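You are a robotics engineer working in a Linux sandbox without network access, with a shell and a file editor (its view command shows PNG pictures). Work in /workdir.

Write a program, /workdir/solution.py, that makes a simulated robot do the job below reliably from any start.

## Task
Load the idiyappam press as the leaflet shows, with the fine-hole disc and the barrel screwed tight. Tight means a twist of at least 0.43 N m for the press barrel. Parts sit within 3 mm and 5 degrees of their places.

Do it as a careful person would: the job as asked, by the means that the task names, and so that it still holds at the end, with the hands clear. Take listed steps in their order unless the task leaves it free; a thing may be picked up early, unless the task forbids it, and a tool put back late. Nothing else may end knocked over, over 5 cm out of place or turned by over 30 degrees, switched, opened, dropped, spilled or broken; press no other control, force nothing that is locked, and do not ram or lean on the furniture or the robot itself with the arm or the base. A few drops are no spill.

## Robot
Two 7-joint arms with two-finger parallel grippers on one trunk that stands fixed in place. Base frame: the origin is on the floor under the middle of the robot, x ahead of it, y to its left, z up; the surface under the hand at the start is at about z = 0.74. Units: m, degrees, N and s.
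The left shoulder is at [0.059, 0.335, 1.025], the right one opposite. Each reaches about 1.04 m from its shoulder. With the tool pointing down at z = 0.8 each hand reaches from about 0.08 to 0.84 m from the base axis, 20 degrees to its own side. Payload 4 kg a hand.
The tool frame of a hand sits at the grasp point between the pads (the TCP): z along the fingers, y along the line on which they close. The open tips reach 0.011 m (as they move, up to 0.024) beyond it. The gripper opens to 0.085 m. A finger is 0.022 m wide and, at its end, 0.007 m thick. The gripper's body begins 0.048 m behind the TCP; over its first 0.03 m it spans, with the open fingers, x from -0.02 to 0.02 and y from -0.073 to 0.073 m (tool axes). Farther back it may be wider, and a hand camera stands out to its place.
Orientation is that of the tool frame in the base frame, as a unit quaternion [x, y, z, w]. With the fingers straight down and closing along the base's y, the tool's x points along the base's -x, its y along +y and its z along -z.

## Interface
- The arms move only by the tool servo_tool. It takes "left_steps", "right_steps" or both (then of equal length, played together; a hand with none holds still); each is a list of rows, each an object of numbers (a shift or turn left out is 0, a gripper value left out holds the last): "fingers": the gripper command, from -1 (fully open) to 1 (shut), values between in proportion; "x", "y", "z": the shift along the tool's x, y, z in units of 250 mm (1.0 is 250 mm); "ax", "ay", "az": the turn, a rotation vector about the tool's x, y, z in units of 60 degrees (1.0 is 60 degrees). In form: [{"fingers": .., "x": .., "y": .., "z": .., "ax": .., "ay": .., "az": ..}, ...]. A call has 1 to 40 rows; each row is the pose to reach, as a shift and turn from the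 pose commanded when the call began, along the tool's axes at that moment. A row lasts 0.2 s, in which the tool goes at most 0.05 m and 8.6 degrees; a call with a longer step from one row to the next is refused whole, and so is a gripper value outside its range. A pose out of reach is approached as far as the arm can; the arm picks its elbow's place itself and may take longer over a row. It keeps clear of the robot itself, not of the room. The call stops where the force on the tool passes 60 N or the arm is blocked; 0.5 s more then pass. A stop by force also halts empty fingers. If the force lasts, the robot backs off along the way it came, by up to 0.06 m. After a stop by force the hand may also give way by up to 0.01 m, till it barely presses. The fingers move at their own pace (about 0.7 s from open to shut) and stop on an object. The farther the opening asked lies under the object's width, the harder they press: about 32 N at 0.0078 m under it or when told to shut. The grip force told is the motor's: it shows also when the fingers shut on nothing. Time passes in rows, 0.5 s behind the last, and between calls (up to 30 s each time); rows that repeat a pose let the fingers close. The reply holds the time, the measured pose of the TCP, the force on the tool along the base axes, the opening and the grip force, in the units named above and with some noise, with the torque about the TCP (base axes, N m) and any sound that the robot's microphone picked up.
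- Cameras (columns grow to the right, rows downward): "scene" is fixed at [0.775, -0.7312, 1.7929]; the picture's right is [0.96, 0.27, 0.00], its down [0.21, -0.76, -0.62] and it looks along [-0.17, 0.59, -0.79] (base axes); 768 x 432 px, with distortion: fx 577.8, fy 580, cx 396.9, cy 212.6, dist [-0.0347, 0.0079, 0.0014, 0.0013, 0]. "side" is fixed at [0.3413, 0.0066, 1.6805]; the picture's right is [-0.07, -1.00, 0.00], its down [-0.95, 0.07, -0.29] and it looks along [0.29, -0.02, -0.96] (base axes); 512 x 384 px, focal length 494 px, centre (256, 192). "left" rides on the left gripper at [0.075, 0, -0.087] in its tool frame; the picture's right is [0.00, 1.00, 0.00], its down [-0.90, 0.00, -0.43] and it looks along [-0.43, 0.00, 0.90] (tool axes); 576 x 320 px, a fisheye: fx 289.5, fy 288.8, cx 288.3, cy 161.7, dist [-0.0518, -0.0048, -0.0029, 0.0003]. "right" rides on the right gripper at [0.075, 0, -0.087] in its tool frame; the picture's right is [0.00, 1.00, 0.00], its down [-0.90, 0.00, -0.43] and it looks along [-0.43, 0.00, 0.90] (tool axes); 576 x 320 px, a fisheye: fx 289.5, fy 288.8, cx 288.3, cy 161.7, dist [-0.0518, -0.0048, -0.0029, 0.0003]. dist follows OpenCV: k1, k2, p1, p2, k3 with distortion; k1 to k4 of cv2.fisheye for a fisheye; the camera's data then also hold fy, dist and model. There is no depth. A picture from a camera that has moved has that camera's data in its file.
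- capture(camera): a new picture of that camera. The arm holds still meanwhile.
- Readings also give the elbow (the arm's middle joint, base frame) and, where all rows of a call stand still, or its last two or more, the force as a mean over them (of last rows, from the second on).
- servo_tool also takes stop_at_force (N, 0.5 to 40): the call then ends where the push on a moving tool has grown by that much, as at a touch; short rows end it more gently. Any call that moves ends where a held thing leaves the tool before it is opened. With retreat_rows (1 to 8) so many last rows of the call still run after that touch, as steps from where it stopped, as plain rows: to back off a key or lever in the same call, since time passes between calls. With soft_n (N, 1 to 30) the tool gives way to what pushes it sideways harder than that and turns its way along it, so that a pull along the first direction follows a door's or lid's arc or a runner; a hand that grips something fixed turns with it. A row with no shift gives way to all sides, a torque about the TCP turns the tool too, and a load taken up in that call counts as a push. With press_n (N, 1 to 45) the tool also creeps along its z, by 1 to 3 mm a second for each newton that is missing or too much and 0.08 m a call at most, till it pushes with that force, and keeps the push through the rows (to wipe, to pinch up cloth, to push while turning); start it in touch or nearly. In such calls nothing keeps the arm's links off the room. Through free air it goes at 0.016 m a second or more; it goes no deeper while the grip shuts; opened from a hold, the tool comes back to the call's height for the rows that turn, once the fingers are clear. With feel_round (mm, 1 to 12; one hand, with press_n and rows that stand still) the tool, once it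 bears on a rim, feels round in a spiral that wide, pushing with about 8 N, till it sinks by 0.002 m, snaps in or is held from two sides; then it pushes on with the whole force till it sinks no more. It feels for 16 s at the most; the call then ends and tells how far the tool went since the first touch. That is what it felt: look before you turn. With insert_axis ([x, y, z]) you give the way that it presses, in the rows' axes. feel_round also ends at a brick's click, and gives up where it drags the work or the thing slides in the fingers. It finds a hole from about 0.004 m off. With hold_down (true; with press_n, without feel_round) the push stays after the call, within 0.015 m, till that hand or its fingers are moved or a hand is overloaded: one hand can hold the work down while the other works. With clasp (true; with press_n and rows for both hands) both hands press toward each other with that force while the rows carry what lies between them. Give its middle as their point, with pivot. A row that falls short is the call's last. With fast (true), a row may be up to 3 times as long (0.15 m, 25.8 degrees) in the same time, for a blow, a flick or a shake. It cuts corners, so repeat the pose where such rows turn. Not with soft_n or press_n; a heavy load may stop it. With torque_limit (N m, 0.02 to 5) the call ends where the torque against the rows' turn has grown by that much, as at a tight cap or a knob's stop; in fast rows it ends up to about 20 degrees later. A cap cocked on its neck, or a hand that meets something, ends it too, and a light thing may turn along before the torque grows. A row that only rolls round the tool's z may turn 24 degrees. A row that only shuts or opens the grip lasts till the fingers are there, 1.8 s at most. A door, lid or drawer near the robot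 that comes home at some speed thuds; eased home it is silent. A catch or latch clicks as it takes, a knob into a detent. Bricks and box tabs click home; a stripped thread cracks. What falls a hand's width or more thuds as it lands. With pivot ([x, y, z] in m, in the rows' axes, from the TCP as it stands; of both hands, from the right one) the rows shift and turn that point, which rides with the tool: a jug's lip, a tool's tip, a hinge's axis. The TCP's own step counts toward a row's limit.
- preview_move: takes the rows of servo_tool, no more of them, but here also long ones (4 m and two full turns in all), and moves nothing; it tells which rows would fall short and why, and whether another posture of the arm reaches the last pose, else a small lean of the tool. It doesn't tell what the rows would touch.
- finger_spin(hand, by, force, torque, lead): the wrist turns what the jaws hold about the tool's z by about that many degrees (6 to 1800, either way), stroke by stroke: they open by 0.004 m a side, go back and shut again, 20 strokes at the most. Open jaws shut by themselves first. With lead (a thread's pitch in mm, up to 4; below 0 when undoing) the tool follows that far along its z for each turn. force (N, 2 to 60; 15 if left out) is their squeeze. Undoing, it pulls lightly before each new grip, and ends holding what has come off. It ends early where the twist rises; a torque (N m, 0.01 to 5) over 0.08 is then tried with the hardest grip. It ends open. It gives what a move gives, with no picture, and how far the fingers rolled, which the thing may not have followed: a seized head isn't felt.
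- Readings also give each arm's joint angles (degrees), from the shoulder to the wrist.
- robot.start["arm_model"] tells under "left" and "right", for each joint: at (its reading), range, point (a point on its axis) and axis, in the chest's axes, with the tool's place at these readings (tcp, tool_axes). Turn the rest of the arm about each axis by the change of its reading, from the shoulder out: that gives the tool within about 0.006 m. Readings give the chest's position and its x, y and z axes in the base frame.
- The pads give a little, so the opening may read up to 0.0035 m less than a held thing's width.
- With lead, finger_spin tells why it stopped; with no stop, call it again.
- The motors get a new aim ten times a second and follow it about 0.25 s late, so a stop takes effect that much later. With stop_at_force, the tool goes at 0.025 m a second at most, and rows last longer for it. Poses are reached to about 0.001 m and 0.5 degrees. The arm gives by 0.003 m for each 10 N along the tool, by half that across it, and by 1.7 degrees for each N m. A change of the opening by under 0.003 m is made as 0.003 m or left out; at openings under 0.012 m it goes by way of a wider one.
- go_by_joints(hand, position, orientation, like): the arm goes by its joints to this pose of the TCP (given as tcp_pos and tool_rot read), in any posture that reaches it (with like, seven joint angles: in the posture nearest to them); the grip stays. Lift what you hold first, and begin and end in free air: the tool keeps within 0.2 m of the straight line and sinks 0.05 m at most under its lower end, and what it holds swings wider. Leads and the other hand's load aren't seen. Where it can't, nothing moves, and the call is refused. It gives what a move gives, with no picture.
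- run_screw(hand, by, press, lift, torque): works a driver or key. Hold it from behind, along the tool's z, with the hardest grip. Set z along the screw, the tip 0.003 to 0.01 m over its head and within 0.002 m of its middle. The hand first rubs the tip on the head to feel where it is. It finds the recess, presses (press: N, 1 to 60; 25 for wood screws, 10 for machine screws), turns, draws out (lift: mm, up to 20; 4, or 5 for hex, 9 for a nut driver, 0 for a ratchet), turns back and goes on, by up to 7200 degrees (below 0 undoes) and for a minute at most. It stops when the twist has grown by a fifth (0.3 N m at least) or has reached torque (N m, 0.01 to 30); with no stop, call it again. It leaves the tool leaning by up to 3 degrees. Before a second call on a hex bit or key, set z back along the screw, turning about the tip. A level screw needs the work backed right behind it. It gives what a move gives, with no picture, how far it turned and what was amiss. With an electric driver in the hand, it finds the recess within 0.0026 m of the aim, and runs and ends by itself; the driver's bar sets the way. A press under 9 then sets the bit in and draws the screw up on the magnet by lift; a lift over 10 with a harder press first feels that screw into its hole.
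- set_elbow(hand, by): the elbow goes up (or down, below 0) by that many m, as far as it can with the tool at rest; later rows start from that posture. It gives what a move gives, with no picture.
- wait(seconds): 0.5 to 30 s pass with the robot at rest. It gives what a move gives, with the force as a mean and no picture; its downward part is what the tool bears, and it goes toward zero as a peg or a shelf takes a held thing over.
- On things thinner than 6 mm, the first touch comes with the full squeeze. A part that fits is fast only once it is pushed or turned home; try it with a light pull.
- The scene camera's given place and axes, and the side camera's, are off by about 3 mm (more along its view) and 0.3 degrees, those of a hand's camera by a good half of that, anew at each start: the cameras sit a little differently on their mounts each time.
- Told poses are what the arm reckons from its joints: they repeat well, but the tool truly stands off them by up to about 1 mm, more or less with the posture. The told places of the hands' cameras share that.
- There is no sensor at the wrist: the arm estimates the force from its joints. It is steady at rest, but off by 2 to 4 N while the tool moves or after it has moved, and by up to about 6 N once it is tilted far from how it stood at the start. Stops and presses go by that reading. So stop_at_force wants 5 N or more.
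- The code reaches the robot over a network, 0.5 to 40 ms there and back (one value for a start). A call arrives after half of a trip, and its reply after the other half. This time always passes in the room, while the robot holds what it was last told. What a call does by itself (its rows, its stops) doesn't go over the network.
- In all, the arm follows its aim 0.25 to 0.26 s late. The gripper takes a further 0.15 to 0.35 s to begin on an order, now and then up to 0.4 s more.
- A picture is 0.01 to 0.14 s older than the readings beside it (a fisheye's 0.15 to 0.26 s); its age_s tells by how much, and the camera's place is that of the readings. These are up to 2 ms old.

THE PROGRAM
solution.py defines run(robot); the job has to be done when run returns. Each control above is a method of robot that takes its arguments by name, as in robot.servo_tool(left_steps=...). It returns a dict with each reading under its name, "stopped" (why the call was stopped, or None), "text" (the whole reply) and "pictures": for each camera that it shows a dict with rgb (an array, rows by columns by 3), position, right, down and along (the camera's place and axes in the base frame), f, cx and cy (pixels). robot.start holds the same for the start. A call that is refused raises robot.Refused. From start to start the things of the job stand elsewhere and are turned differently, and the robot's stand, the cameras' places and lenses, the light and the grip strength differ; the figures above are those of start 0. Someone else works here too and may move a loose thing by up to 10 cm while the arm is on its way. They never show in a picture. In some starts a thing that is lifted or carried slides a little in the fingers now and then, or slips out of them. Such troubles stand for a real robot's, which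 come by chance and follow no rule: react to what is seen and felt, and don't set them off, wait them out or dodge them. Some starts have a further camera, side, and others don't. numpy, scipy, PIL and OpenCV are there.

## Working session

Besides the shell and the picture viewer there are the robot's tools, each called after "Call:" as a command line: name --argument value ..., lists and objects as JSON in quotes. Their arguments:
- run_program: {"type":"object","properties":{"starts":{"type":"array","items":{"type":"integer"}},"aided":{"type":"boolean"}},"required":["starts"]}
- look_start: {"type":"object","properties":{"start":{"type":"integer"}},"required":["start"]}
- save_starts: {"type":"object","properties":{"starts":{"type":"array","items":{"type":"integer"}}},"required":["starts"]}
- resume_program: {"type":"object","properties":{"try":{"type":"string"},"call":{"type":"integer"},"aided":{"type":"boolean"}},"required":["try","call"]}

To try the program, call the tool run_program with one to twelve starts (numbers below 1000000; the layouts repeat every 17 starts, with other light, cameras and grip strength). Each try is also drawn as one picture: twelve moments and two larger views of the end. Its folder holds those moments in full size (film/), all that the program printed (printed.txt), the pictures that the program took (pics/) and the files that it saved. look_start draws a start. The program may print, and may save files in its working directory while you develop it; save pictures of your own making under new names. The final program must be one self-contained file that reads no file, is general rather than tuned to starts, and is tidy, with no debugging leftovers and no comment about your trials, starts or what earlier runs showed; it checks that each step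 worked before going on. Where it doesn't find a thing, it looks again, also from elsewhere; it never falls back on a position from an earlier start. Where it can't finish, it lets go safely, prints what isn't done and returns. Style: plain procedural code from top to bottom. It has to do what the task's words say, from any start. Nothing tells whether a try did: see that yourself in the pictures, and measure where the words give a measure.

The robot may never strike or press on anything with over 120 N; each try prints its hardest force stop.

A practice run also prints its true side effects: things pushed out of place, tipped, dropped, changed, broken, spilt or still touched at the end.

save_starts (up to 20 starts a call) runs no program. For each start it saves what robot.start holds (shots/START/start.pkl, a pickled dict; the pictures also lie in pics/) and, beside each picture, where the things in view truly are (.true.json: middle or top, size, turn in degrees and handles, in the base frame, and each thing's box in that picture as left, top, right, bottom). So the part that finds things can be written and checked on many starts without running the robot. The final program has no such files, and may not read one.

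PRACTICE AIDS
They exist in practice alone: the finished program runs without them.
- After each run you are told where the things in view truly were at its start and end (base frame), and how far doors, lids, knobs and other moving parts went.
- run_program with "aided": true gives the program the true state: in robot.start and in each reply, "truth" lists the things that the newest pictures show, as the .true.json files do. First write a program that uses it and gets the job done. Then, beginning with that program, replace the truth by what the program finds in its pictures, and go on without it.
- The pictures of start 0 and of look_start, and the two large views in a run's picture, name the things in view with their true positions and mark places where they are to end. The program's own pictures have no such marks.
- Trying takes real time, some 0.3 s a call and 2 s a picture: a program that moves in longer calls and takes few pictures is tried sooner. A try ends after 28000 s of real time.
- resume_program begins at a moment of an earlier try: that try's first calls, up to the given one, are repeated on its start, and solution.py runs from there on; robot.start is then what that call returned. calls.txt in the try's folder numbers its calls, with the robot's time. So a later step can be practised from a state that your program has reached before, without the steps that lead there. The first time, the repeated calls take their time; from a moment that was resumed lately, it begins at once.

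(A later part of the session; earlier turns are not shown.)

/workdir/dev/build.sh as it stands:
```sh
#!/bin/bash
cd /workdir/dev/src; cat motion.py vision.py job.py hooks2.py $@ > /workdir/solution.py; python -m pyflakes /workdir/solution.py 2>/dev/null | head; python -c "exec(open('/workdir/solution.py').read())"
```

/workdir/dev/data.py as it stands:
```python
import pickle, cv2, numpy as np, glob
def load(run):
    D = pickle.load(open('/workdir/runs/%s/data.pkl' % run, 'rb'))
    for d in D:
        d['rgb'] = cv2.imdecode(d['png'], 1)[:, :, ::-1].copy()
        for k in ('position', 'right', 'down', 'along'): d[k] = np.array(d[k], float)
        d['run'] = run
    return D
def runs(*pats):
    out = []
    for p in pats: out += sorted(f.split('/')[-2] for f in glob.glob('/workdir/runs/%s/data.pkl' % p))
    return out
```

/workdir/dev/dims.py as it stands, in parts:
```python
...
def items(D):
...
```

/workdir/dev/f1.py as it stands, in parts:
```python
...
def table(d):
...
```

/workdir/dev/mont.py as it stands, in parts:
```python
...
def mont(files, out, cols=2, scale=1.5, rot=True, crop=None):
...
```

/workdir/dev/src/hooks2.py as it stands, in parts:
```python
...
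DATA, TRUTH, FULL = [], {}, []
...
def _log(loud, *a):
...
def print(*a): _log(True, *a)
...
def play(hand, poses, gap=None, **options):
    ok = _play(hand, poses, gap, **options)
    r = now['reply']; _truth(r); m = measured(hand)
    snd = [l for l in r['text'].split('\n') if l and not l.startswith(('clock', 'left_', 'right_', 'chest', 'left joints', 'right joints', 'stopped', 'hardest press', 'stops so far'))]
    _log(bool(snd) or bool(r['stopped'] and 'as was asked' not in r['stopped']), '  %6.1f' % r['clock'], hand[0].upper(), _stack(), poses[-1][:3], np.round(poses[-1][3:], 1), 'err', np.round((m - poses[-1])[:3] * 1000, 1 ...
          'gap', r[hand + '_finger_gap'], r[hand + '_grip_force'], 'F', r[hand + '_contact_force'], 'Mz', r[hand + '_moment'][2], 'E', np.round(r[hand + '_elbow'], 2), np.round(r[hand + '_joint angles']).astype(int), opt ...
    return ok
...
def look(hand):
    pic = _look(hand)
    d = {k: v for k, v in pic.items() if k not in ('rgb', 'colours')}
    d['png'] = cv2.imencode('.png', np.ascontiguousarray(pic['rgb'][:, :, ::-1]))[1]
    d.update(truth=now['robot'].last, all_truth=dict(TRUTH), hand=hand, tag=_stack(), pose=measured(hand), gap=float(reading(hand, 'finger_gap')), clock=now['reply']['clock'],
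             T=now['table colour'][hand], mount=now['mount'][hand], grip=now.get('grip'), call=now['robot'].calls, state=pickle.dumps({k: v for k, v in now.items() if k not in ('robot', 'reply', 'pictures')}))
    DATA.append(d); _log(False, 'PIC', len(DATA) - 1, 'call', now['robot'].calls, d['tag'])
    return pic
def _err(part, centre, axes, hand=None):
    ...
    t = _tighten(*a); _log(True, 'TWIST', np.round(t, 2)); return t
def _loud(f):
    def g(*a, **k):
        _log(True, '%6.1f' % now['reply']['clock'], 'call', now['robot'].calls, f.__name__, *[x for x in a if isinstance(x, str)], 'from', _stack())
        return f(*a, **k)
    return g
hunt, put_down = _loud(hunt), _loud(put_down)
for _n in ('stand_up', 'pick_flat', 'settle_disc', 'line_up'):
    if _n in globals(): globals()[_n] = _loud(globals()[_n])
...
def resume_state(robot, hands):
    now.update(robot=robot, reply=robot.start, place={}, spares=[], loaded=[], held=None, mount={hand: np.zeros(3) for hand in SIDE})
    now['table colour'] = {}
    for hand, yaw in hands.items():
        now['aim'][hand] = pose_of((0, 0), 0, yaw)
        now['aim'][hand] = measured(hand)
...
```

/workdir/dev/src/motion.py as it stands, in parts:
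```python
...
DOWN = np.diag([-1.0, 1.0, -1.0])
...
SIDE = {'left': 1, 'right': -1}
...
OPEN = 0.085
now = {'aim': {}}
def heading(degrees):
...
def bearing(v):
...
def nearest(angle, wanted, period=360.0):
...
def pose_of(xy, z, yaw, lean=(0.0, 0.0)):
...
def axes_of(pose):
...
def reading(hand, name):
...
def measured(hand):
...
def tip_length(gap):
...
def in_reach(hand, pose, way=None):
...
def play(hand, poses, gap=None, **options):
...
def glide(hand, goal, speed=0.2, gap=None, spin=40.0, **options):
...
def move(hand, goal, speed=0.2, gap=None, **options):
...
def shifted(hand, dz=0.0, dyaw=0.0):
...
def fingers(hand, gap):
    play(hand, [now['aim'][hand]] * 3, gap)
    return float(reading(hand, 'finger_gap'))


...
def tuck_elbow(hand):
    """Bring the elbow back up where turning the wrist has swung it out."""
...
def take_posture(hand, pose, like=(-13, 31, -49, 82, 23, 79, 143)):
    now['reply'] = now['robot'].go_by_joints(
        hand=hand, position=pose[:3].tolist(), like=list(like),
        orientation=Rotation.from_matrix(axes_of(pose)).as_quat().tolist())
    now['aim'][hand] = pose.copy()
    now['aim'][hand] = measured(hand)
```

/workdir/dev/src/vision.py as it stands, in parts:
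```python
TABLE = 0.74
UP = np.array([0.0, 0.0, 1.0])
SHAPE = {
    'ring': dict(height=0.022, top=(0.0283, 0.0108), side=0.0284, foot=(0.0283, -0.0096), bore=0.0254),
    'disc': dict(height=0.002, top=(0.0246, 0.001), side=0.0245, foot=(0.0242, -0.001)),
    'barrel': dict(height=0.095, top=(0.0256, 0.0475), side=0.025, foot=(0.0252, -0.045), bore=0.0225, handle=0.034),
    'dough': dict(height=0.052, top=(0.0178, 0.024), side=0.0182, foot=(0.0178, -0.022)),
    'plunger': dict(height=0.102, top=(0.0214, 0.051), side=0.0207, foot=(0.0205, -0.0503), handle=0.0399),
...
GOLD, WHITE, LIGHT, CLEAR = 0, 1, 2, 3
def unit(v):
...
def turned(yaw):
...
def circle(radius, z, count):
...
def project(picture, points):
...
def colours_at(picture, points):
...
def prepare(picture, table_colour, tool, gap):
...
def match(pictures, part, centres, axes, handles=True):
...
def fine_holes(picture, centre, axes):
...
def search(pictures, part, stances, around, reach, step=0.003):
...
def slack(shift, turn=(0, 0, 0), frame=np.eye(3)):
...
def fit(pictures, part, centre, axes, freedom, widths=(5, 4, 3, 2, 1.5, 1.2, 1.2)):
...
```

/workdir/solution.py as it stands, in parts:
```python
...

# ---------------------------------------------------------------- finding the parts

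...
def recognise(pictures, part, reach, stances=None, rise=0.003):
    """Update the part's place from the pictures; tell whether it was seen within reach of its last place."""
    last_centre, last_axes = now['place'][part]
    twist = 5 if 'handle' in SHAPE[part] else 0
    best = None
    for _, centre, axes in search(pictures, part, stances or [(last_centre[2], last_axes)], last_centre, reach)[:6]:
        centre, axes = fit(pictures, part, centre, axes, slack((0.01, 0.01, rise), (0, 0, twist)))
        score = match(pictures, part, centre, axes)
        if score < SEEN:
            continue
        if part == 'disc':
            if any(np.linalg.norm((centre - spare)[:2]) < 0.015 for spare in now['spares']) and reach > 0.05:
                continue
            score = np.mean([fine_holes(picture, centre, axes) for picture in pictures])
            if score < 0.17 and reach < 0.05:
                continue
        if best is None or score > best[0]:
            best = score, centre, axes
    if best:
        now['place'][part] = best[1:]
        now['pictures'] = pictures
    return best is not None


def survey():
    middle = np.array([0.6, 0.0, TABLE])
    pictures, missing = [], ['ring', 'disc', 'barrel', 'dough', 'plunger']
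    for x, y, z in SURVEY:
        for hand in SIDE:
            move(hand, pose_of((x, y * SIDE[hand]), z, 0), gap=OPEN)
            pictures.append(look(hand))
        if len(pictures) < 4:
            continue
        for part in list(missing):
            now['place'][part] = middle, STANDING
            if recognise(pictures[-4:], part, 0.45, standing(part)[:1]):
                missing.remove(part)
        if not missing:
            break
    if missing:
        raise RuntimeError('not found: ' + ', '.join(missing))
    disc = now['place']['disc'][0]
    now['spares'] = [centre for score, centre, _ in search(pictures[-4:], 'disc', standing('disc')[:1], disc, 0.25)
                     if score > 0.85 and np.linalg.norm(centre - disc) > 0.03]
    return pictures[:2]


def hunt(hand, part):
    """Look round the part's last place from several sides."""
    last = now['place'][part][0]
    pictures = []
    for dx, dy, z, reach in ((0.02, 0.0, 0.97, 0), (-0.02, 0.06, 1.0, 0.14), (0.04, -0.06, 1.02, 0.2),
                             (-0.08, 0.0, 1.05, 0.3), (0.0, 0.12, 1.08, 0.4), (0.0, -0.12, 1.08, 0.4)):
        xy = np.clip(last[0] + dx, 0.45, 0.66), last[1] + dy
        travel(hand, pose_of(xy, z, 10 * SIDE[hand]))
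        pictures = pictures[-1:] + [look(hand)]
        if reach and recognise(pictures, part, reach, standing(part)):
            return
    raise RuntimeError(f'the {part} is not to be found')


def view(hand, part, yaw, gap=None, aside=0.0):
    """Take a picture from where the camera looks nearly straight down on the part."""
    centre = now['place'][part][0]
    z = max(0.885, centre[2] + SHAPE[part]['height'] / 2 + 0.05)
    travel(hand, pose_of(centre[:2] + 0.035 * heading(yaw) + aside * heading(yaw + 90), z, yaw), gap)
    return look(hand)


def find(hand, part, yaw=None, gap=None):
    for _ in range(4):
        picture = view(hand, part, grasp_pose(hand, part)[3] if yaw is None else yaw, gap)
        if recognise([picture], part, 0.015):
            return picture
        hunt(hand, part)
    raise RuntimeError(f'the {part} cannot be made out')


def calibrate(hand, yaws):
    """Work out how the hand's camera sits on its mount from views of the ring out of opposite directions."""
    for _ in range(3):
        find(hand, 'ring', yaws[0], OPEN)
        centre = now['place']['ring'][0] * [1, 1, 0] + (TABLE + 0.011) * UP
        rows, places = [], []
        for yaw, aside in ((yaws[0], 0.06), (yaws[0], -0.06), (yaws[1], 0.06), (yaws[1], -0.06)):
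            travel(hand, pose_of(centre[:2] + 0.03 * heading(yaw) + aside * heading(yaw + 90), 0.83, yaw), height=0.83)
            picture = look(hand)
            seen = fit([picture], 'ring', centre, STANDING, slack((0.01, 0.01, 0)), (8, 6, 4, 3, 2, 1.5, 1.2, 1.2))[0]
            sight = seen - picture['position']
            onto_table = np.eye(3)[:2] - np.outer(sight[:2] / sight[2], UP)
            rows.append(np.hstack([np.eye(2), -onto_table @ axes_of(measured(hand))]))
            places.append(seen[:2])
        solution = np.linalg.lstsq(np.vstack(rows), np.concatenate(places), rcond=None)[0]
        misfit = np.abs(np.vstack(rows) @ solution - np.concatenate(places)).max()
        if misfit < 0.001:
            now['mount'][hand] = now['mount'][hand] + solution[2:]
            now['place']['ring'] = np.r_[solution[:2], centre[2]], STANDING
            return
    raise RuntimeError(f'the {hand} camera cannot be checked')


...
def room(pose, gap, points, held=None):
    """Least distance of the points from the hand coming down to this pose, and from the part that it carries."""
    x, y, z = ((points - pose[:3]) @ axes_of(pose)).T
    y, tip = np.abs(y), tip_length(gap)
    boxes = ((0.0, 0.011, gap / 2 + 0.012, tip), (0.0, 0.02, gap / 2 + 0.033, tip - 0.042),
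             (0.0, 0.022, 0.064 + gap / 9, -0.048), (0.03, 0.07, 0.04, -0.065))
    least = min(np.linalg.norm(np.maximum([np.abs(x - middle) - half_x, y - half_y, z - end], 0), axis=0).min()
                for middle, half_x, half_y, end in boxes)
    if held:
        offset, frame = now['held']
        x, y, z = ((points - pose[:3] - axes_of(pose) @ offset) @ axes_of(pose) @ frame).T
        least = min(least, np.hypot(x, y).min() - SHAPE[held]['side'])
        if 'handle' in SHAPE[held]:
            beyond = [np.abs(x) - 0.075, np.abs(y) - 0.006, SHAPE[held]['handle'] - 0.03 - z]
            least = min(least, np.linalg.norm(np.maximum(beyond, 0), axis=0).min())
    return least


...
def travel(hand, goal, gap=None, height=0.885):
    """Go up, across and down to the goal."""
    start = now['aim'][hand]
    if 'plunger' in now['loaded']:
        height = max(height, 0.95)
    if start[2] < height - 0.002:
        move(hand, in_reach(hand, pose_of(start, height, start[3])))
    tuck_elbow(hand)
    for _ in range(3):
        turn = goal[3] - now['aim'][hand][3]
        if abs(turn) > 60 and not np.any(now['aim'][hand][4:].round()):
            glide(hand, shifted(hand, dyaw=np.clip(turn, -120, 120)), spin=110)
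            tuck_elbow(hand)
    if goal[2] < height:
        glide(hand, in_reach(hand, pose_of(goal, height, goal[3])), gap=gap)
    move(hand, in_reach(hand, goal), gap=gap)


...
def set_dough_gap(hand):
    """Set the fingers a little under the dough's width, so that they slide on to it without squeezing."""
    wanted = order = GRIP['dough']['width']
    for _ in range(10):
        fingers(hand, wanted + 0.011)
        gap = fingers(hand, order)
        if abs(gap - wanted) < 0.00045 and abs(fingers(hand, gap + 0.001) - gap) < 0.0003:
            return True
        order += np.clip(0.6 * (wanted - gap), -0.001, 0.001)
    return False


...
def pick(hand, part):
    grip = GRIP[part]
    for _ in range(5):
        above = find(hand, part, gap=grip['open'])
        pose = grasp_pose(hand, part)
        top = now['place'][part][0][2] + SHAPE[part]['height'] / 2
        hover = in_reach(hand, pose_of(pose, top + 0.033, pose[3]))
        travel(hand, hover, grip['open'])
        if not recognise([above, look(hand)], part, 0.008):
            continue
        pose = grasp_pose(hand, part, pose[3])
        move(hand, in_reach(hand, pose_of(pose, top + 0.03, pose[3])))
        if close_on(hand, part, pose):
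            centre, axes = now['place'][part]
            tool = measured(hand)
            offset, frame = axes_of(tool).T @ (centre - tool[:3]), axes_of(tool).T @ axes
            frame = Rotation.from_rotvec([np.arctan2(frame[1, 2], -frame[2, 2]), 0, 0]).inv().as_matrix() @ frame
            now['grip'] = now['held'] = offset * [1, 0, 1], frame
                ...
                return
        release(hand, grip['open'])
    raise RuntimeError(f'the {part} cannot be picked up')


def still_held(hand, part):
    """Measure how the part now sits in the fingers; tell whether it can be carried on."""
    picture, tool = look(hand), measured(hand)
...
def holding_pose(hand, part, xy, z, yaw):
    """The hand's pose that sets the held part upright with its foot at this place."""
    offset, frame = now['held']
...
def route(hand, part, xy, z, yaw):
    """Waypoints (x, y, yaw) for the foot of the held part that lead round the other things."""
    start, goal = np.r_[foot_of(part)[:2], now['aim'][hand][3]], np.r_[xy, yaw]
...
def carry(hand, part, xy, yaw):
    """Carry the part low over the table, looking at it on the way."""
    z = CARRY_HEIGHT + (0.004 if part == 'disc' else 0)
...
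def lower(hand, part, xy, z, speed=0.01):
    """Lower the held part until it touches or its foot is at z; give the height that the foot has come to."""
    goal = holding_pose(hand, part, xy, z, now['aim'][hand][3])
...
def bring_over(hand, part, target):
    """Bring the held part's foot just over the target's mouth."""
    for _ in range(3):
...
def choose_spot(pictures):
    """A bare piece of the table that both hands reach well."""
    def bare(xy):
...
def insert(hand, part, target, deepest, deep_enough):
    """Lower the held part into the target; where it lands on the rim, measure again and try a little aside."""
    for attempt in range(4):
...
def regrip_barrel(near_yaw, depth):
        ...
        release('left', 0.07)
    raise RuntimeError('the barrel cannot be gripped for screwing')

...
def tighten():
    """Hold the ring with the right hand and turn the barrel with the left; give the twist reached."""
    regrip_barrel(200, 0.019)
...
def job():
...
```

```bash
cd /workdir/dev; cp src/job.py src/job_035.py; cat > src/job.py <<'EOF'

# ---------------------------------------------------------------- finding the parts

STANDING = np.eye(3)
LYING = np.array([[0.0, 0, 1], [1, 0, 0], [0, 1, 0]])
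FLOORS = {'ring': (TABLE,), 'disc': (0.756, 0.743), 'barrel': (0.743,), 'dough': (0.743,), 'plunger': (0.743,), 'press': (0.747,)}
SURVEY = ((0.50, 0.12, 1.00), (0.63, 0.22, 1.04), (0.55, 0.28, 1.08), (0.60, 0.12, 1.10))
SEEN = 0.68


def look(hand):
    picture = dict(now['robot'].capture(camera=hand)['pictures'][hand])
    tool = measured(hand)
    picture['axes'] = np.array([picture['right'], picture['down'], picture['along']], float).T
    picture['position'] = picture['position'] + axes_of(tool) @ now['mount'][hand]
    if hand not in now['table colour']:
        strip = np.stack(np.meshgrid(np.linspace(0.42, 0.47, 8), np.linspace(-0.1, 0.2, 30) * SIDE[hand], [TABLE]), -1)
        u, v = (w.round().astype(int).ravel() for w in project(picture, strip))
        height, width = picture['rgb'].shape[:2]
        now['table colour'][hand] = np.median(picture['rgb'][v.clip(0, height - 1), u.clip(0, width - 1)], 0)
    return prepare(picture, now['table colour'][hand], tool, float(reading(hand, 'finger_gap')))


def centre_of(part):
    return now['place'][part][0]


def tilt_of(part):
    return np.degrees(np.arccos(np.clip(now['place'][part][1][2, 2], -1, 1)))


def handles_of(part):
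    return bearing(now['place'][part][1][:2, 0])


def top_of(part):
    return surface(part, *now['place'][part])[:, 2].max()


def foot_of(part):
    centre, axes = now['place'][part]
    return centre - axes[:, 2] * SHAPE[part]['height'] / 2


def stances(part):
    """The ways in which the part may rest, each as the height of its middle and its axes."""
    shape = SHAPE[part]
    ways = [(floor + shape['height'] / 2, STANDING) for floor in FLOORS[part]]
    if part in ('barrel', 'dough', 'plunger'):
        ways += [(0.742 + shape['side'], turned(yaw) @ LYING) for yaw in range(0, 180 if part == 'dough' else 360, 15)]
    return ways


def recognise(pictures, part, reach, ways=None, rise=0.003):
    """Update the part's place from the pictures; tell whether it was seen within reach of its last place."""
    last_centre, last_axes = now['place'][part]
    best = None
    for _, centre, axes in search(pictures, part, ways or [(last_centre[2], last_axes)], last_centre, reach)[:8]:
        tip = 5 if part == 'disc' and len(pictures) > 1 else 0
        twist = 5 if 'handle' in SHAPE[part] or axes[2, 2] < 0.5 else 0
        centre, axes = fit(pictures, part, centre, axes, slack((0.01, 0.01, rise), (tip, tip, twist)))
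        score = match(pictures, part, centre, axes)
        if score < SEEN:
            continue
        if part == 'disc':
            if any(np.linalg.norm((centre - spare)[:2]) < 0.015 for spare in now['spares']) and reach > 0.05:
                continue
            score = np.mean([fine_holes(picture, centre, axes) for picture in pictures])
            if score < 0.17 and reach < 0.05:
                continue
        if best is None or score > best[0]:
            best = score, centre, axes
    if best:
        now['place'][part] = best[1:]
        now['pictures'] = pictures
    return best is not None


def bare_places(pictures, radius):
    """Places within the hands' reach where the pictures show nothing but table this far round."""
    places = np.stack(np.meshgrid(np.arange(0.39, 0.7, 0.02), np.arange(-0.34, 0.35, 0.02)), -1).reshape(-1, 2)
    patch = np.vstack([circle(share * radius, TABLE, 20) for share in (0.3, 0.65, 1)])
    values = np.array([colours_at(picture, np.c_[places, np.zeros(len(places))][:, None] + patch) for picture in pictures])
    clear = values[..., CLEAR] > 0.5
    other = clear & ((np.abs(values[..., GOLD]) > 0.25) | (np.abs(values[..., WHITE]) > 0.35))
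    return places[np.mean(other.any(0) | ~clear.any(0), 1) < 0.04]


def survey():
    """Find all the parts and the free room on the table."""
    pictures, missing = [], ['ring', 'disc', 'barrel', 'dough', 'plunger']
    for hand in SIDE:
        take_posture(hand, pose_of((0.52, 0.17 * SIDE[hand]), 1.0, 0))
    for x, y, z in SURVEY:
        for hand in SIDE:
            move(hand, pose_of((x, y * SIDE[hand]), z, 0), gap=OPEN)
            pictures.append(look(hand))
        if len(pictures) < 4:
            continue
        for part in list(missing):
            now['place'][part] = np.array([0.6, 0.0, TABLE]), STANDING
            if recognise(pictures[-4:], part, 0.45, stances(part)[:1]):
                missing.remove(part)
        if not missing:
            break
    if missing:
        raise RuntimeError('not found: ' + ', '.join(missing))
    disc = centre_of('disc')
    now['spares'] = [centre for score, centre, _ in search(pictures[-4:], 'disc', stances('disc')[:1], disc, 0.25)
                     if score > 0.85 and np.linalg.norm(centre - disc) > 0.03]
    now['bare'] = bare_places(pictures[:4], 0.04)


def hunt(hand, part):
    """Look round the part's last place from several sides."""
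    last = centre_of(part)
    pictures = []
    for dx, dy, z, reach in ((0.02, -0.03, 0.97, 0), (-0.02, 0.06, 1.0, 0.14), (0.04, -0.06, 1.02, 0.2),
                             (-0.08, 0.0, 1.05, 0.3), (0.0, 0.12, 1.08, 0.4), (0.0, -0.12, 1.08, 0.4)):
        xy = np.clip(last[0] + dx, 0.45, 0.66), last[1] + dy
        travel(hand, pose_of(xy, z, 10 * SIDE[hand]))
        pictures = pictures[-1:] + [look(hand)]
        if reach and recognise(pictures, part, reach, stances(part)):
            return
    raise RuntimeError(f'the {part} is not to be found')


def view(hand, part, yaw, gap=None, aside=(0.0, 0.0)):
    """Take a picture from where the camera looks nearly straight down on the part."""
    xy = centre_of(part)[:2] + 0.035 * heading(yaw) + aside
    travel(hand, pose_of(xy, max(0.885, top_of(part) + 0.05), yaw), gap)
    return look(hand)


def find(hand, part, yaw=None, gap=None):
    for _ in range(4):
        picture = view(hand, part, grasp_pose(hand, part)[3] if yaw is None else yaw, gap)
        if recognise([picture], part, 0.015):
            return picture
        hunt(hand, part)
    raise RuntimeError(f'the {part} cannot be made out')


def calibrate(hand, yaws):
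    """Work out how the hand's camera sits on its mount from views of the ring out of opposite directions."""
    make_way(hand)
    for _ in range(3):
        find(hand, 'ring', yaws[0], OPEN)
        centre = np.r_[centre_of('ring')[:2], TABLE + 0.011]
        rows, places = [], []
        for yaw, aside in ((yaws[0], 0.06), (yaws[0], -0.06), (yaws[1], 0.06), (yaws[1], -0.06)):
            travel(hand, pose_of(centre[:2] + 0.03 * heading(yaw) + aside * heading(yaw + 90), 0.83, yaw), height=0.83)
            picture = look(hand)
            seen = fit([picture], 'ring', centre, STANDING, slack((0.01, 0.01, 0)), (8, 6, 4, 3, 2, 1.5, 1.2, 1.2))[0]
            sight = seen - picture['position']
            onto_table = np.eye(3)[:2] - np.outer(sight[:2] / sight[2], UP)
            rows.append(np.hstack([np.eye(2), -onto_table @ axes_of(measured(hand))]))
            places.append(seen[:2])
        solution = np.linalg.lstsq(np.vstack(rows), np.concatenate(places), rcond=None)[0]
        if np.abs(np.vstack(rows) @ solution - np.concatenate(places)).max() < 0.001:
            now['mount'][hand] = now['mount'][hand] + solution[2:]
            now['place']['ring'] = np.r_[solution[:2], centre[2]], STANDING
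            return
    raise RuntimeError(f'the {hand} camera cannot be checked')


# ---------------------------------------------------------------- keeping clear of things

GRIP = {
    'ring': dict(depth=-0.0015, open=OPEN, shut=0.0, width=0.058, yaw=30, hand=None),
    'disc': dict(depth=-0.0165, open=0.070, shut=0.044, width=0.049, yaw=80, hand='left'),
    'barrel': dict(depth=0.017, open=0.080, shut=0.0, width=0.050, yaw=60, hand='left'),
    'dough': dict(depth=0.009, open=0.045, shut=None, width=0.0345, yaw=30, hand='right'),
    'plunger': dict(depth=0.017, open=0.075, shut=0.0, width=0.042, yaw=60, hand='right'),
}
HANDLE_OFFSET = 32
YAW_RANGE = 290
CARRY_HEIGHT = 0.764


def surface(part, centre, axes):
    shape = SHAPE[part]
    heights = np.linspace(-0.5, 0.5, 2 + int(shape['height'] / 0.02)) * shape['height']
    points = [circle(shape['side'], z, 16) for z in heights]
    if 'handle' in shape:
        points += [circle(0.006, x, 4)[:, ::-1] + shape['handle'] * UP for x in np.linspace(-0.075, 0.075, 16)]
    return centre + np.vstack(points) @ axes.T


def obstacles(*left_out):
    clouds = [surface(part, *place) for part, place in now['place'].items() if part not in left_out]
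    return np.vstack(clouds + [surface('disc', spare, STANDING) for spare in now['spares']] + [np.zeros((1, 3))])


def room(pose, gap, points, held=None):
    """Least distance of the points from the hand coming down to this pose, and from the part that it carries."""
    x, y, z = ((points - pose[:3]) @ axes_of(pose)).T
    y, tip = np.abs(y), tip_length(gap)
    boxes = ((0.0, 0.011, gap / 2 + 0.012, tip), (0.0, 0.02, gap / 2 + 0.033, tip - 0.042),
             (0.0, 0.022, 0.064 + gap / 9, -0.048), (0.03, 0.07, 0.04, -0.065))
    least = min(np.linalg.norm(np.maximum([np.abs(x - middle) - half_x, y - half_y, z - end], 0), axis=0).min()
                for middle, half_x, half_y, end in boxes)
    if held:
        offset, frame = now['held']
        x, y, z = ((points - pose[:3] - axes_of(pose) @ offset) @ axes_of(pose) @ frame).T
        least = min(least, np.hypot(x, y).min() - SHAPE[held]['side'])
        if 'handle' in SHAPE[held]:
            beyond = [np.abs(x) - 0.075, np.abs(y) - 0.006, SHAPE[held]['handle'] - 0.03 - z]
            least = min(least, np.linalg.norm(np.maximum(beyond, 0), axis=0).min())
    return least


def fallen(part):
    """Whether the part is off its feet: a roll on its side, or the disc askew or down on the table or tray."""
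    if part == 'disc':
        return tilt_of(part) > 7 or centre_of(part)[2] < 0.7505
    return tilt_of(part) > 45


def grasp_pose(hand, part, near_yaw=None):
    centre, axes = now['place'][part]
    grip = GRIP[part]
    wanted = grip['yaw'] * SIDE[hand] if near_yaw is None else near_yaw
    low, high = 0, YAW_RANGE
    z = np.clip(centre[2], *(np.array([TABLE, 0.744]) + SHAPE[part]['height'] / 2)) if part == 'dough' else centre[2]
    z += SHAPE[part]['height'] / 2 - grip['depth']
    if tilt_of(part) > 7 and fallen(part):
        yaws = bearing(-axes[:2, 2]) + np.arange(-720, 721, 360 if 'handle' in SHAPE[part] else 180)
        centre = centre + 0.005 * np.r_[unit(axes[:2, 2]), 0]
        low, high, z = -30, 330, 0.771
    elif 'handle' in SHAPE[part]:
        yaws = handles_of(part) + np.add.outer(np.arange(-540, 541, 180), [-HANDLE_OFFSET, HANDLE_OFFSET]).ravel()
    else:
        yaws = wanted + np.arange(-180, 181, 10)
    poses = [in_reach(hand, pose_of(centre, z, yaw)) for yaw in yaws if low <= yaw * SIDE[hand] <= high]
    points = obstacles(part)
    weight = 0.00005 if near_yaw is None else 0.0002
    return max(poses, key=lambda pose: min(room(pose, grip['open'], points), 0.018) - weight * abs(pose[3] - wanted))


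def travel(hand, goal, gap=None, height=0.885):
    """Go up, across and down to the goal."""
    start = now['aim'][hand]
    height = max([height] + [top_of(part) + 0.045 for part in now['place'] if top_of(part) > 0.87])
    height += 0.075 if now['held'] else 0
    if start[2] < height - 0.002:
        move(hand, in_reach(hand, pose_of(start, height, start[3])))
    tuck_elbow(hand)
    for _ in range(3):
        turn = goal[3] - now['aim'][hand][3]
        if abs(turn) > 60 and not np.any(now['aim'][hand][4:].round()):
            glide(hand, shifted(hand, dyaw=np.clip(turn, -120, 120)), spin=110)
            tuck_elbow(hand)
    if goal[2] < height:
        glide(hand, in_reach(hand, pose_of(goal, height, goal[3])), gap=gap)
    move(hand, in_reach(hand, goal), gap=gap)


def parked(hand):
    return pose_of((0.42, 0.32 * SIDE[hand]), 0.98, 30 * SIDE[hand])


def make_way(hand):
    """Take the other hand out of this one's way."""
    other = 'right' if hand == 'left' else 'left'
    if np.linalg.norm((now['aim'][other] - parked(other))[:3]) > 0.01:
        travel(other, parked(other))


def hand_for(part):
    y = centre_of(part)[1]
    hand = GRIP[part]['hand']
    if hand is None or y * SIDE[hand] < -0.12:
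        hand = 'left' if y > 0 else 'right'
    make_way(hand)
    return hand


# ---------------------------------------------------------------- picking and carrying

SIDEWAYS_JOINTS = (0, 35, 0, 125, 90, -60, -15)


def set_dough_gap(hand, wanted):
    """Set the fingers a little under the dough's width, so that they slide on to it without squeezing."""
    order = wanted
    for attempt in range(14):
        fingers(hand, 0.044 + 0.0007 * (attempt % 8))
        gap = fingers(hand, order)
        if abs(gap - wanted) < 0.00056 and abs(fingers(hand, gap + 0.001) - gap) < 0.0003:
            return True
        order += np.clip(0.4 * (wanted - gap), -0.0004, 0.0004)
    return False


def slide_on_dough(hand, pose):
    """Go down over the dough in short steps; where it resists, come up again and widen the fingers."""
    start = now['aim'][hand].copy()
    for wider in (0.0, 0.0005):
        if not set_dough_gap(hand, GRIP['dough']['width'] + wider):
            continue
        free = []
        for step in np.linspace(start, pose, 10)[1:]:
            glide(hand, step, 0.008)
            force = reading(hand, 'contact_force')[2]
            free += [force][len(free) > 1:]
            if force - np.mean(free) > 5.5:
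                break
        if measured(hand)[2] - tip_length(GRIP['dough']['width']) < centre_of('dough')[2] + 0.002:
            return True
        fingers(hand, GRIP['dough']['open'])
        move(hand, start, 0.03)
    return False


def pinch_up_disc(hand, pose):
    """Feel for the ground beside a fallen disc and shut the fingertips along it."""
    fingers(hand, 0.056)
    move(hand, pose_of(pose, 0.782, pose[3], pose[4:]), 0.03)
    touch_down(hand, pose_of(pose, 0.757, pose[3], pose[4:]), 0.005)
    now['aim'][hand][2] = measured(hand)[2]
    glide(hand, shifted(hand, 0.001))
    return fingers(hand, GRIP['disc']['shut'])


def close_on(hand, part, pose):
    grip = GRIP[part]
    if part == 'dough':
        return slide_on_dough(hand, pose)
    if part == 'disc' and fallen(part):
        gap = pinch_up_disc(hand, pose)
    elif move(hand, pose, stop_at_force=8) or fallen(part):
        gap = fingers(hand, grip['shut'])
    else:
        return False
    return abs(gap - grip['width']) < 0.003


def pick(hand, part):
    """Take the part by its top; where it has fallen over, set it upright first."""
    grip = GRIP[part]
    for _ in range(7):
        above = find(hand, part, gap=grip['open'])
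        pose = grasp_pose(hand, part)
        travel(hand, pose_of(pose, top_of(part) + 0.033, pose[3]), grip['open'])
        if not recognise([above, look(hand)], part, 0.008):
            hunt(hand, part)
            continue
        pose = grasp_pose(hand, part, pose[3])
        move(hand, in_reach(hand, pose_of(pose, top_of(part) + 0.03, pose[3])))
        now['source'] = centre_of(part)[:2]
        if not (close_on(hand, part, pose) and take_hold(hand, part)):
            release(hand, grip['open'])
        elif tilt_of(part) > 45:
            stand_up(hand, part)
        elif part == 'disc' and tilt_of(part) > 7:
            now['source'] = None
            put_down(hand, part)
        else:
            return
        hunt(hand, part)
    raise RuntimeError(f'the {part} cannot be picked up')


def take_hold(hand, part):
    """Note how the part sits in the fingers, which have centred it between them, and check that."""
    centre, axes = now['place'][part]
    tool = measured(hand)
    offset, frame = axes_of(tool).T @ (centre - tool[:3]), axes_of(tool).T @ axes
    frame = Rotation.align_vectors([unit(frame[:, 2] * [1, 0, 1])], [frame[:, 2]])[0].as_matrix() @ frame
    now['grip'] = now['held'] = offset * [1, 0, 1], frame
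    now['holder'] = hand, part
    return still_held(hand, part)


def still_held(hand, part):
    """Measure how the part now sits in the fingers; tell whether it can be carried on."""
    picture, tool = look(hand), measured(hand)
    frame = axes_of(tool)
    offset, turn = now['grip']
    long = SHAPE[part]['height'] > 0.05
    trials = [(slide, tip, twist) for slide in np.arange(0, 0.04 if long else 0.005, 0.002)
              for tip in (np.arange(-30, 31, 3) if long else [0])
              for twist in ((-8, -4, 0, 4, 8) if 'handle' in SHAPE[part] else [0])]
    slides, tips, twists = np.array(trials, float).T
    tipped = Rotation.from_rotvec(np.outer(tips, [0, 1, 0]), degrees=True).as_matrix()
    centres = tool[:3] + (tipped @ (offset + np.outer(slides, UP))[..., None])[..., 0] @ frame.T
    all_axes = frame @ tipped @ turn @ turned(twists)
    best = np.argmax(match([picture], part, centres, all_axes) - 2 * slides - 0.004 * (abs(tips) + abs(twists)))
    give = (0.5, 2, 3) if 'handle' in SHAPE[part] else (0.3, 1, 0)
    centre, axes = fit([picture], part, centres[best], all_axes[best], slack((0.002, 0.002, 0.002), give, frame),
                       (3, 2, 1.5, 1.2, 1.2, 1.2))
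    now['pictures'] = [picture]
    if match([picture], part, centre, axes) < 0.55 or reading(hand, 'finger_gap') < GRIP[part]['width'] - 0.003:
        now['held'] = None
        return False
    now['held'] = frame.T @ (centre - tool[:3]), frame.T @ axes
    now['place'][part] = centre, axes
    return now['held'][0][2] - offset[2] < 0.011 and now['held'][1][:, 2] @ turn[:, 2] > np.cos(np.radians(9))


def holding_pose(hand, part, xy, z, yaw):
    """The hand's pose that sets the held part upright with its foot at this place."""
    offset, frame = now['held']
    axis = axes_of(pose_of(xy, z, yaw)) @ frame[:, 2]
    lean = np.degrees(np.arctan2(axis[:2], axis[2]))
    pose = pose_of(xy, z, yaw, lean if np.linalg.norm(lean) > 0.7 else (0, 0))
    pose[:3] -= axes_of(pose) @ (offset - frame[:, 2] * SHAPE[part]['height'] / 2)
    return in_reach(hand, pose)


def route(hand, part, xy, z, yaw):
    """Waypoints (x, y, yaw) for the foot of the held part that lead round the other things."""
    start, goal = np.r_[foot_of(part)[:2], now['aim'][hand][3]], np.r_[xy, yaw]
    points, step = obstacles(part), 0.03 if SHAPE[part]['height'] > 0.05 else 0.06
    below = holding_pose(hand, part, xy, z, yaw)[2]
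    shifts = sorted(((dx, dy) for dx in np.arange(-5, 6) * 0.03 for dy in np.arange(-5, 6) * 0.03), key=np.linalg.norm)
    best = None
    for shift in shifts:
        via = (start + goal) / 2 + np.r_[shift, 0]
        lengths = np.linalg.norm((via - start)[:2]), np.linalg.norm((goal - via)[:2])
        if not 0.38 < via[0] < 0.76 or (best and sum(lengths) > best[0]):
            continue
        paths = [np.vstack([np.linspace(a, b, 1 + max(1, int(np.ceil(length / size))))[1:]
                            for a, b, length in ((start, via, lengths[0]), (via, goal, lengths[1]))]) for size in (0.01, step)]
        cramp = sum(max(0, 0.015 - room(pose_of(p, below, p[2]), GRIP[part]['width'], points, part)) for p in paths[0])
        if best is None or sum(lengths) + 10 * cramp < best[0]:
            best = sum(lengths) + 10 * cramp, paths[1]
    return best[1] if best else [goal]


def shift_held(hand, part, xy, z, yaw, speed=0.08):
    for _ in range(3):
        arrived = move(hand, holding_pose(hand, part, xy, z, yaw), speed)
        if not still_held(hand, part):
            return False
        if arrived:
            return True
    return False


def carry(hand, part, xy, yaw):
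    """Carry the part low over the table, looking at it on the way."""
    z = CARRY_HEIGHT + (0.004 if part == 'disc' else 0)
    if foot_of(part)[2] > z + 0.03:
        z = max(foot_of(part)[2], 0.85)
    if not shift_held(hand, part, foot_of(part)[:2], z, now['aim'][hand][3], 0.04):
        return False
    return all(shift_held(hand, part, point[:2], z, point[2]) for point in route(hand, part, xy, z, yaw))


def touch_down(hand, goal, speed):
    """Go down to the goal or until the tool bears on something."""
    for _ in range(2):
        before = reading(hand, 'contact_force')[2]
        if glide(hand, goal, speed, stop_at_force=5) or reading(hand, 'contact_force')[2] > before + 3:
            break


def lower(hand, part, xy, z, speed=0.01):
    """Lower the held part until it touches or its foot is at z; give the height that the foot has come to."""
    goal = holding_pose(hand, part, xy, z, now['aim'][hand][3])
    touch_down(hand, goal, speed)
    return z + measured(hand)[2] - goal[2]


def release(hand, gap, rise=0.045):
    fingers(hand, gap)
    now['held'] = None
    move(hand, in_reach(hand, shifted(hand, rise)), 0.06)


def free_place(hand, part):
    """The nearest level place with room for the held part and the hand."""
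    places = list(now['bare']) + ([] if now['source'] is None else [now['source']])
    points, yaw = obstacles(part), now['aim'][hand][3]
    for xy in sorted(places, key=lambda xy: np.linalg.norm(xy - foot_of(part)[:2])):
        if room(holding_pose(hand, part, xy, TABLE, yaw), GRIP[part]['width'] + 0.016, points, part) > 0.008:
            return xy
    return foot_of(part)[:2]


def put_down(hand, part):
    """Stand the part down, if the fingers still have it, and let go."""
    if now['held']:
        now['grip'] = now['held']
        xy = free_place(hand, part)
        if np.linalg.norm(xy - foot_of(part)[:2]) > 0.008:
            carry(hand, part, xy, now['aim'][hand][3])
    if now['held']:
        foot = foot_of(part)
        move(hand, holding_pose(hand, part, foot[:2], min(foot[2] + 0.002, CARRY_HEIGHT), now['aim'][hand][3]), 0.03)
        lower(hand, part, foot[:2], TABLE - 0.002 if part != 'dough' else TABLE + 0.001, 0.015)
    now['place'][part] = np.r_[now['aim'][hand][:2], FLOORS[part][-1] + SHAPE[part]['height'] / 2], turned(handles_of(part))
    release(hand, GRIP[part]['width'] + 0.016)


def sideways(hand, xy, z, lean, back=0.0):
    """The pose with the fingers pointing across the table to the other hand's side, the camera above them."""
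    way = heading(-80 * SIDE[hand])
    return pose_of(xy - back * way, z, 100 * SIDE[hand], lean * way)


def stand_up(hand, part):
    """Swing the hand over with the part that it has taken lying, and set that on its foot."""
    points = obstacles(part)
    places = [xy for xy in now['bare'] if 0.4 < xy[0] < 0.5 and 0.1 < xy[1] * SIDE[hand] < 0.25] or [parked(hand)[:2]]
    xy = max(places, key=lambda xy: room(sideways(hand, xy + heading(-80 * SIDE[hand]) * 0.03, 0.77, 75), OPEN, points))
    if now['held'][1][0, 2] < 0:
        now['held'] = now['held'][0], now['held'][1] * [1, -1, -1]
    now['grip'] = now['held']
    move(hand, in_reach(hand, pose_of(now['aim'][hand], 0.9, now['aim'][hand][3])), 0.08)
    take_posture(hand, sideways(hand, xy, 0.9, 75), SIDEWAYS_JOINTS)
    move(hand, sideways(hand, xy, 0.83, 75), 0.06)
    still_held(hand, part)
    if now['held']:
        clearance = surface(part, *now['place'][part])[:, 2].min() - TABLE
        touch_down(hand, shifted(hand, -min(clearance + 0.002, 0.065)), 0.015)
    fingers(hand, GRIP[part]['open'] + 0.01 * (part == 'dough'))
    now['held'] = None
    now['place'][part] = np.r_[xy, TABLE + SHAPE[part]['height'] / 2], STANDING
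    move(hand, sideways(hand, xy, now['aim'][hand][2] + 0.012, 75, 0.075), 0.04)
    move(hand, sideways(hand, xy, 0.95, 75, 0.075))
    take_posture(hand, parked(hand))


# ---------------------------------------------------------------- putting one part into another

def yaw_over(hand, part, target):
    if part != 'plunger':
        return GRIP[part]['yaw'] * SIDE[hand]
    own = bearing((DOWN @ now['held'][1])[:2, 0])
    return nearest(handles_of(target) - own, 90 * SIDE[hand], 180)


def bring_over(hand, part, target):
    """Bring the held part's foot just over the target's mouth."""
    for _ in range(3):
        centre = centre_of(target)
        mouth = top_of(target) + (0.011 if part == 'disc' else 0.008)
        yaw = yaw_over(hand, part, target)
        beside = centre[:2] + (0.105 if target == 'press' else 0.085) * heading(yaw)
        if not (carry(hand, part, beside, yaw) and shift_held(hand, part, beside, mouth, yaw)
                and shift_held(hand, part, centre[:2] + 0.055 * heading(yaw), mouth, yaw)):
            return False
        if recognise(now['pictures'], target, 0.012, rise=0.0):
            return move(hand, holding_pose(hand, part, centre_of(target), mouth, yaw_over(hand, part, target)), 0.05)
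        hunt(hand, target)
        now['place'][target] = np.r_[centre_of(target)[:2], centre[2]], now['place'][target][1]
        if not still_held(hand, part):
            return False
    return False


def insert(hand, part, target, deepest, deep_enough):
    """Lower the held part into the target; where it lands on the rim, measure again and try a little aside."""
    for attempt in range(4):
        if not bring_over(hand, part, target):
            return False
        above = now['aim'][hand].copy()
        for aside in [np.zeros(3)] + (list(circle(0.001 * (1 + attempt / 2), 0, 6)) if attempt else []):
            move(hand, above + np.r_[aside, 0, 0, 0], 0.03)
            if lower(hand, part, centre_of(target)[:2] + aside[:2], deepest, 0.005 if part == 'disc' else 0.01) < deep_enough:
                return True
            move(hand, pose_of(now['aim'][hand], above[2], above[3], above[4:]), 0.03)
        if not still_held(hand, part):
            return False
    return False


def load(part, target, deepest, deep_enough, is_in):
    """Put the part into the target and see that it is there; give the hand that did it."""
    for _ in range(6):
        hand = hand_for(part)
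        pick(hand, part)
        if insert(hand, part, target, deepest, deep_enough):
            glide(hand, shifted(hand, 0.001))
            now['place'][part] = np.r_[centre_of(target)[:2], deepest + SHAPE[part]['height'] / 2], turned(handles_of(part))
            release(hand, GRIP[part]['width'] + (0.018 if 'handle' in SHAPE[part] else 0.008))
        else:
            put_down(hand, part)
        if np.linalg.norm((centre_of(part) - centre_of(target))[:2]) < 0.04 and is_in(hand):
            return hand
        hunt(hand, part)
    raise RuntimeError(f'the {part} does not go into the {target}')


def disc_is_in(hand):
    picture = find(hand, 'ring', GRIP['disc']['yaw'] * SIDE[hand])
    seat = np.r_[centre_of('ring')[:2], TABLE + 0.005]
    now['place']['ring'] = np.r_[seat[:2], TABLE + 0.011], STANDING
    return np.median(colours_at(picture, seat + circle(0.01, 0, 24))[..., GOLD]) > 0.4 and fine_holes(picture, seat, STANDING) > 0.15


def dough_is_in(hand):
    picture = view(hand, 'press', now['aim'][hand][3])
    top = np.r_[centre_of('press')[:2], TABLE + 0.058]
    values = colours_at(picture, top + circle(0.006, 0, 24))
    return np.median(values[..., WHITE]) > 0.2 and np.median(values[..., GOLD]) < 0.6


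def stands_in(hand, part, target, z):
    """Whether the part stands in the target's middle with its own middle at this height."""
    last = now['place'][part]
    now['place'][part] = np.r_[centre_of(target)[:2], z], last[1]
    across = heading(handles_of(part) + 90)
    pictures = [view(hand, part, now['aim'][hand][3], aside=side * 0.07 * across) for side in (-1, 1)]
    if recognise(pictures, part, 0.008):
        off = centre_of(part) - np.r_[centre_of(target)[:2], z]
        if np.linalg.norm(off[:2]) < 0.004 and abs(off[2]) < 0.0055:
            return True
    now['place'][part] = last
    return False


# ---------------------------------------------------------------- screwing the barrel down

SCREW_OFFSET = 48
SEATED = TABLE + 0.0535


def grip_barrel(depth):
    """Take the barrel's top with the left hand, the fingers just behind its handles."""
    for _ in range(4):
        yaw = nearest(handles_of('press') - SCREW_OFFSET, 200, 180)
        travel('left', pose_of(centre_of('press'), 0.88, yaw), 0.07, height=0.88)
        if not recognise([look('left')], 'press', 0.015, rise=0.0):
            z = centre_of('press')[2]
            hunt('left', 'press')
            centre_of('press')[2] = z
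            continue
        yaw = nearest(handles_of('press') - SCREW_OFFSET, yaw, 180)
        move('left', pose_of(centre_of('press'), 0.87, yaw))
        if move('left', pose_of(centre_of('press'), top_of('press') - depth, yaw), stop_at_force=10):
            if abs(fingers('left', 0) - GRIP['barrel']['width']) < 0.003:
                return
        release('left', 0.07)
    raise RuntimeError('the barrel cannot be gripped for screwing')


def let_go_of_barrel(z):
    tool = measured('left')
    play('left', [shifted('left', 0.005)] * 4, 0.066)
    now['place']['press'] = np.r_[tool[:2], z], turned(tool[3] + SCREW_OFFSET)
    move('left', pose_of(tool, 0.88, tool[3]), 0.1)


def run_down(least):
    """Turn the barrel down its thread by at least so many degrees, pressing so that the table holds the ring."""
    total = 0.0
    for _ in range(10):
        grip_barrel(0.028)
        turn = now['aim']['left'][3] - 90
        glide('left', shifted('left', dyaw=-turn), spin=60, press_n=20)
        total += turn
        sunk = measured('left')[2] - 0.017
        let_go_of_barrel(np.clip(sunk, SEATED, SEATED + 0.007))
        if total > least and sunk < SEATED + 0.0018:
            return


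def turn_tight():
    """Turn the gripped barrel in small steps; give the greatest twist that was held."""
    twists = []
    play('left', [shifted('left')] * 6, press_n=20)
    for _ in range(14):
        play('left', [shifted('left', dyaw=-2.0)] * 3, press_n=20)
        twists.append(reading('left', 'moment')[2])
        if len(twists) > 1 and np.mean(twists[-2:]) > 0.85:
            break
    glide('left', shifted('left', dyaw=2.0 * max(twists[-1], 0)))
    return np.convolve(twists, [0.5, 0.5], 'valid').max()


def tighten(spot):
    """Hold the ring with the right hand and turn the barrel with the left; give the twist reached."""
    grip_barrel(0.019)
    xy = now['aim']['left'][:2] if np.linalg.norm(now['aim']['left'][:2] - spot) < 0.03 else spot
    move('left', pose_of(xy, now['aim']['left'][2], 266), 0.04)
    ring = measured('left')[:2]
    approach = [sideways('right', ring, z, 65, back) for z, back in ((0.95, 0.2), (0.8, 0.09), (0.763, 0.05))]
    fingers('right', OPEN)
    take_posture('right', approach[0], SIDEWAYS_JOINTS)
    move('right', approach[1])
    move('right', approach[2], 0.05)
    twist = 0.0
    if move('right', sideways('right', ring, 0.762, 65, 0.005), stop_at_force=10) and fingers('right', 0) > 0.054:
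        twist = turn_tight()
    let_go_of_barrel(SEATED)
    fingers('right', OPEN)
    move('right', approach[2], 0.05)
    move('right', approach[1])
    move('right', approach[0])
    take_posture('right', parked('right'))
    return twist


# ---------------------------------------------------------------- the steps of the leaflet

def work_spot():
    """A bare piece of the table that both hands reach well."""
    places = [np.array([0.45, y]) for y in np.linspace(-0.04, 0.04, 5)]
    return max(places, key=lambda xy: np.sum(np.linalg.norm(now['bare'] - xy, axis=1) < 0.045) - 50 * abs(xy[1]))


def set_ring():
    spot = work_spot()
    for _ in range(6):
        if np.linalg.norm(centre_of('ring')[:2] - spot) < 0.015:
            return
        hand = hand_for('ring')
        pick(hand, 'ring')
        if carry(hand, 'ring', spot, now['aim'][hand][3]):
            lower(hand, 'ring', spot, TABLE - 0.003)
            now['place']['ring'] = np.r_[spot, TABLE + 0.011], STANDING
            release(hand, OPEN)
        else:
            put_down(hand, 'ring')
        find(hand, 'ring', now['aim'][hand][3])
    raise RuntimeError('the ring does not get to the work place')


def check_cameras():
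    calibrate('right', (-210, -30))
    calibrate('left', (260, 80))
    set_ring()


def load_disc():
    load('disc', 'ring', TABLE + 0.02, TABLE + 0.03, disc_is_in)
    del now['place']['disc']
    set_ring()


def load_barrel():
    load('barrel', 'ring', TABLE + 0.006, TABLE + 0.016, lambda hand: stands_in(hand, 'barrel', 'ring', TABLE + 0.0595))
    centre, axes = now['place'].pop('barrel')
    now['place']['press'] = np.r_[centre[:2], TABLE + 0.0595], axes
    del now['place']['ring']


def screw_barrel():
    make_way('left')
    for degrees, enough in ((1170, 0.65), (170, 0.6), (340, 0.52)):
        run_down(degrees)
        if tighten(work_spot()) > enough:
            return
    raise RuntimeError('the barrel does not get tight')


def load_dough():
    load('dough', 'press', TABLE + 0.085, TABLE + 0.096, dough_is_in)
    del now['place']['dough']


def plunger_is_in(hand):
    return stands_in(hand, 'plunger', 'press', TABLE + 0.109)


def load_plunger():
    """Rest the plunger on the dough and turn its handles into line with the barrel's."""
    hand = load('plunger', 'press', TABLE + 0.0595, TABLE + 0.07, plunger_is_in)
    for _ in range(4):
        now['place']['press'] = fit(now['pictures'], 'press', *now['place']['press'], slack((0.001, 0.001, 0), (0, 0, 2)))
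        askew = nearest(handles_of('press') - handles_of('plunger'), 0, 180)
        if abs(askew) < 2:
            return
        pose = grasp_pose(hand, 'plunger', now['aim'][hand][3])
        travel(hand, pose_of(pose, top_of('plunger') + 0.03, pose[3]), GRIP['plunger']['open'], top_of('plunger') + 0.03)
        if close_on(hand, 'plunger', pose):
            glide(hand, shifted(hand, 0.001, askew))
            now['place']['plunger'] = centre_of('plunger'), turned(handles_of('plunger') + askew)
        release(hand, 0.06)
        if not plunger_is_in(hand):
            break
    raise RuntimeError("the plunger does not rest in line with the barrel's handles")


def clear_hands():
    """Let go of everything and take both hands away."""
    if now['held']:
        put_down(*now['holder'])
    for hand in sorted(now['aim'], key=lambda hand: -now['aim'][hand][2]):
        pose = now['aim'][hand]
        if pose[2] < 0.86:
            fingers(hand, min(reading(hand, 'finger_gap') + 0.016, OPEN))
            move(hand, pose - np.r_[0.06 * axes_of(pose)[:, 2], 0, 0, 0], 0.05)
        travel(hand, parked(hand))


STEPS = (('finding the parts', survey), ('setting out the ring', set_ring), ('checking the cameras', check_cameras),
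         ('laying the fine-hole disc in the ring', load_disc), ('setting the barrel in the ring', load_barrel),
         ('screwing the barrel tight', screw_barrel), ('putting in the dough', load_dough),
         ('resting the plunger on the dough', load_plunger))


def run(robot):
    now.update(robot=robot, reply=robot.start, aim={}, place={}, spares=[], held=None,
               mount={hand: np.zeros(3) for hand in SIDE})
    now['table colour'] = {}
    for number, (_, step) in enumerate(STEPS):
        try:
            step()
        except (RuntimeError, robot.Refused) as reason:
            print(f'Stopped: {reason}. Not done: ' + '; '.join(name for name, _ in STEPS[number:]) + '.')
            break
    else:
        print('The press is loaded.')
    clear_hands()
EOF
python - <<'E'
import re
p='/workdir/dev/src/hooks2.py'; s=open(p).read()
s=s.replace("for _n in ('stand_up', 'pick_flat', 'settle_disc', 'line_up'):","for _n in ('stand_up', 'pinch_up_disc'):")
s=s.replace("""def _loud(f):""","""_stands_in, _dough_is_in, _turn_tight = stands_in, dough_is_in, turn_tight
def stands_in(hand, part, target, z):
    ok = _stands_in(hand, part, target, z); _log(not ok, 'STANDS', part, ok, _err(part, *now['place'][part])); return ok
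def dough_is_in(hand):
    ok = _dough_is_in(hand); _log(not ok, 'DOUGHIN', len(DATA) - 1, ok); return ok
def _loud(f):""")
s=s.replace("now.update(robot=robot, reply=robot.start, place={}, spares=[], loaded=[], held=None,","now.update(robot=robot, reply=robot.start, place={}, spares=[], held=None,")
open(p,'w').write(s)
E
./build.sh; cat > g3.py <<'E'
import data, numpy as np, cv2, pickle, sys
exec(open('src/motion.py').read()); exec(open('src/vision.py').read()); exec(open('src/job.py').read())
np.set_printoptions(suppress=True, precision=4, linewidth=200)
def pics(run):
    D = data.load(run)
    for d in D:
        d['axes'] = np.array([d['right'], d['down'], d['along']], float).T
        prepare(d, d['T'], d['pose'], d['gap'])
    return D
if __name__ == '__main__':
    import mont
    ims = []
    for s in (1, 2, 5, 8, 12, 14):
        D = pics('035_start%d' % s)
        now['bare'] = b = bare_places(D[:4], 0.04)
        print(s, len(b), work_spot())
        for k in (0, 1):
            im = D[k]['rgb'][:, :, ::-1].copy()
            u, v = project(D[k], np.c_[b, np.full(len(b), TABLE)])
            for x, y in zip(u, v): cv2.circle(im, (int(x), int(y)), 2, (0, 0, 255), -1)
            ims.append(im[::-1, ::-1].copy())
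    mont.mont(ims, '../v/bare.png', 4, 0.7, False)
E
python g3.py
```

```text
1 176 [0.45 0.  ]
2 187 [0.45 0.  ]
5 247 [0.45 0.  ]
8 250 [0.45 0.  ]
12 252 [0.45 0.  ]
14 358 [0.45 0.  ]
```

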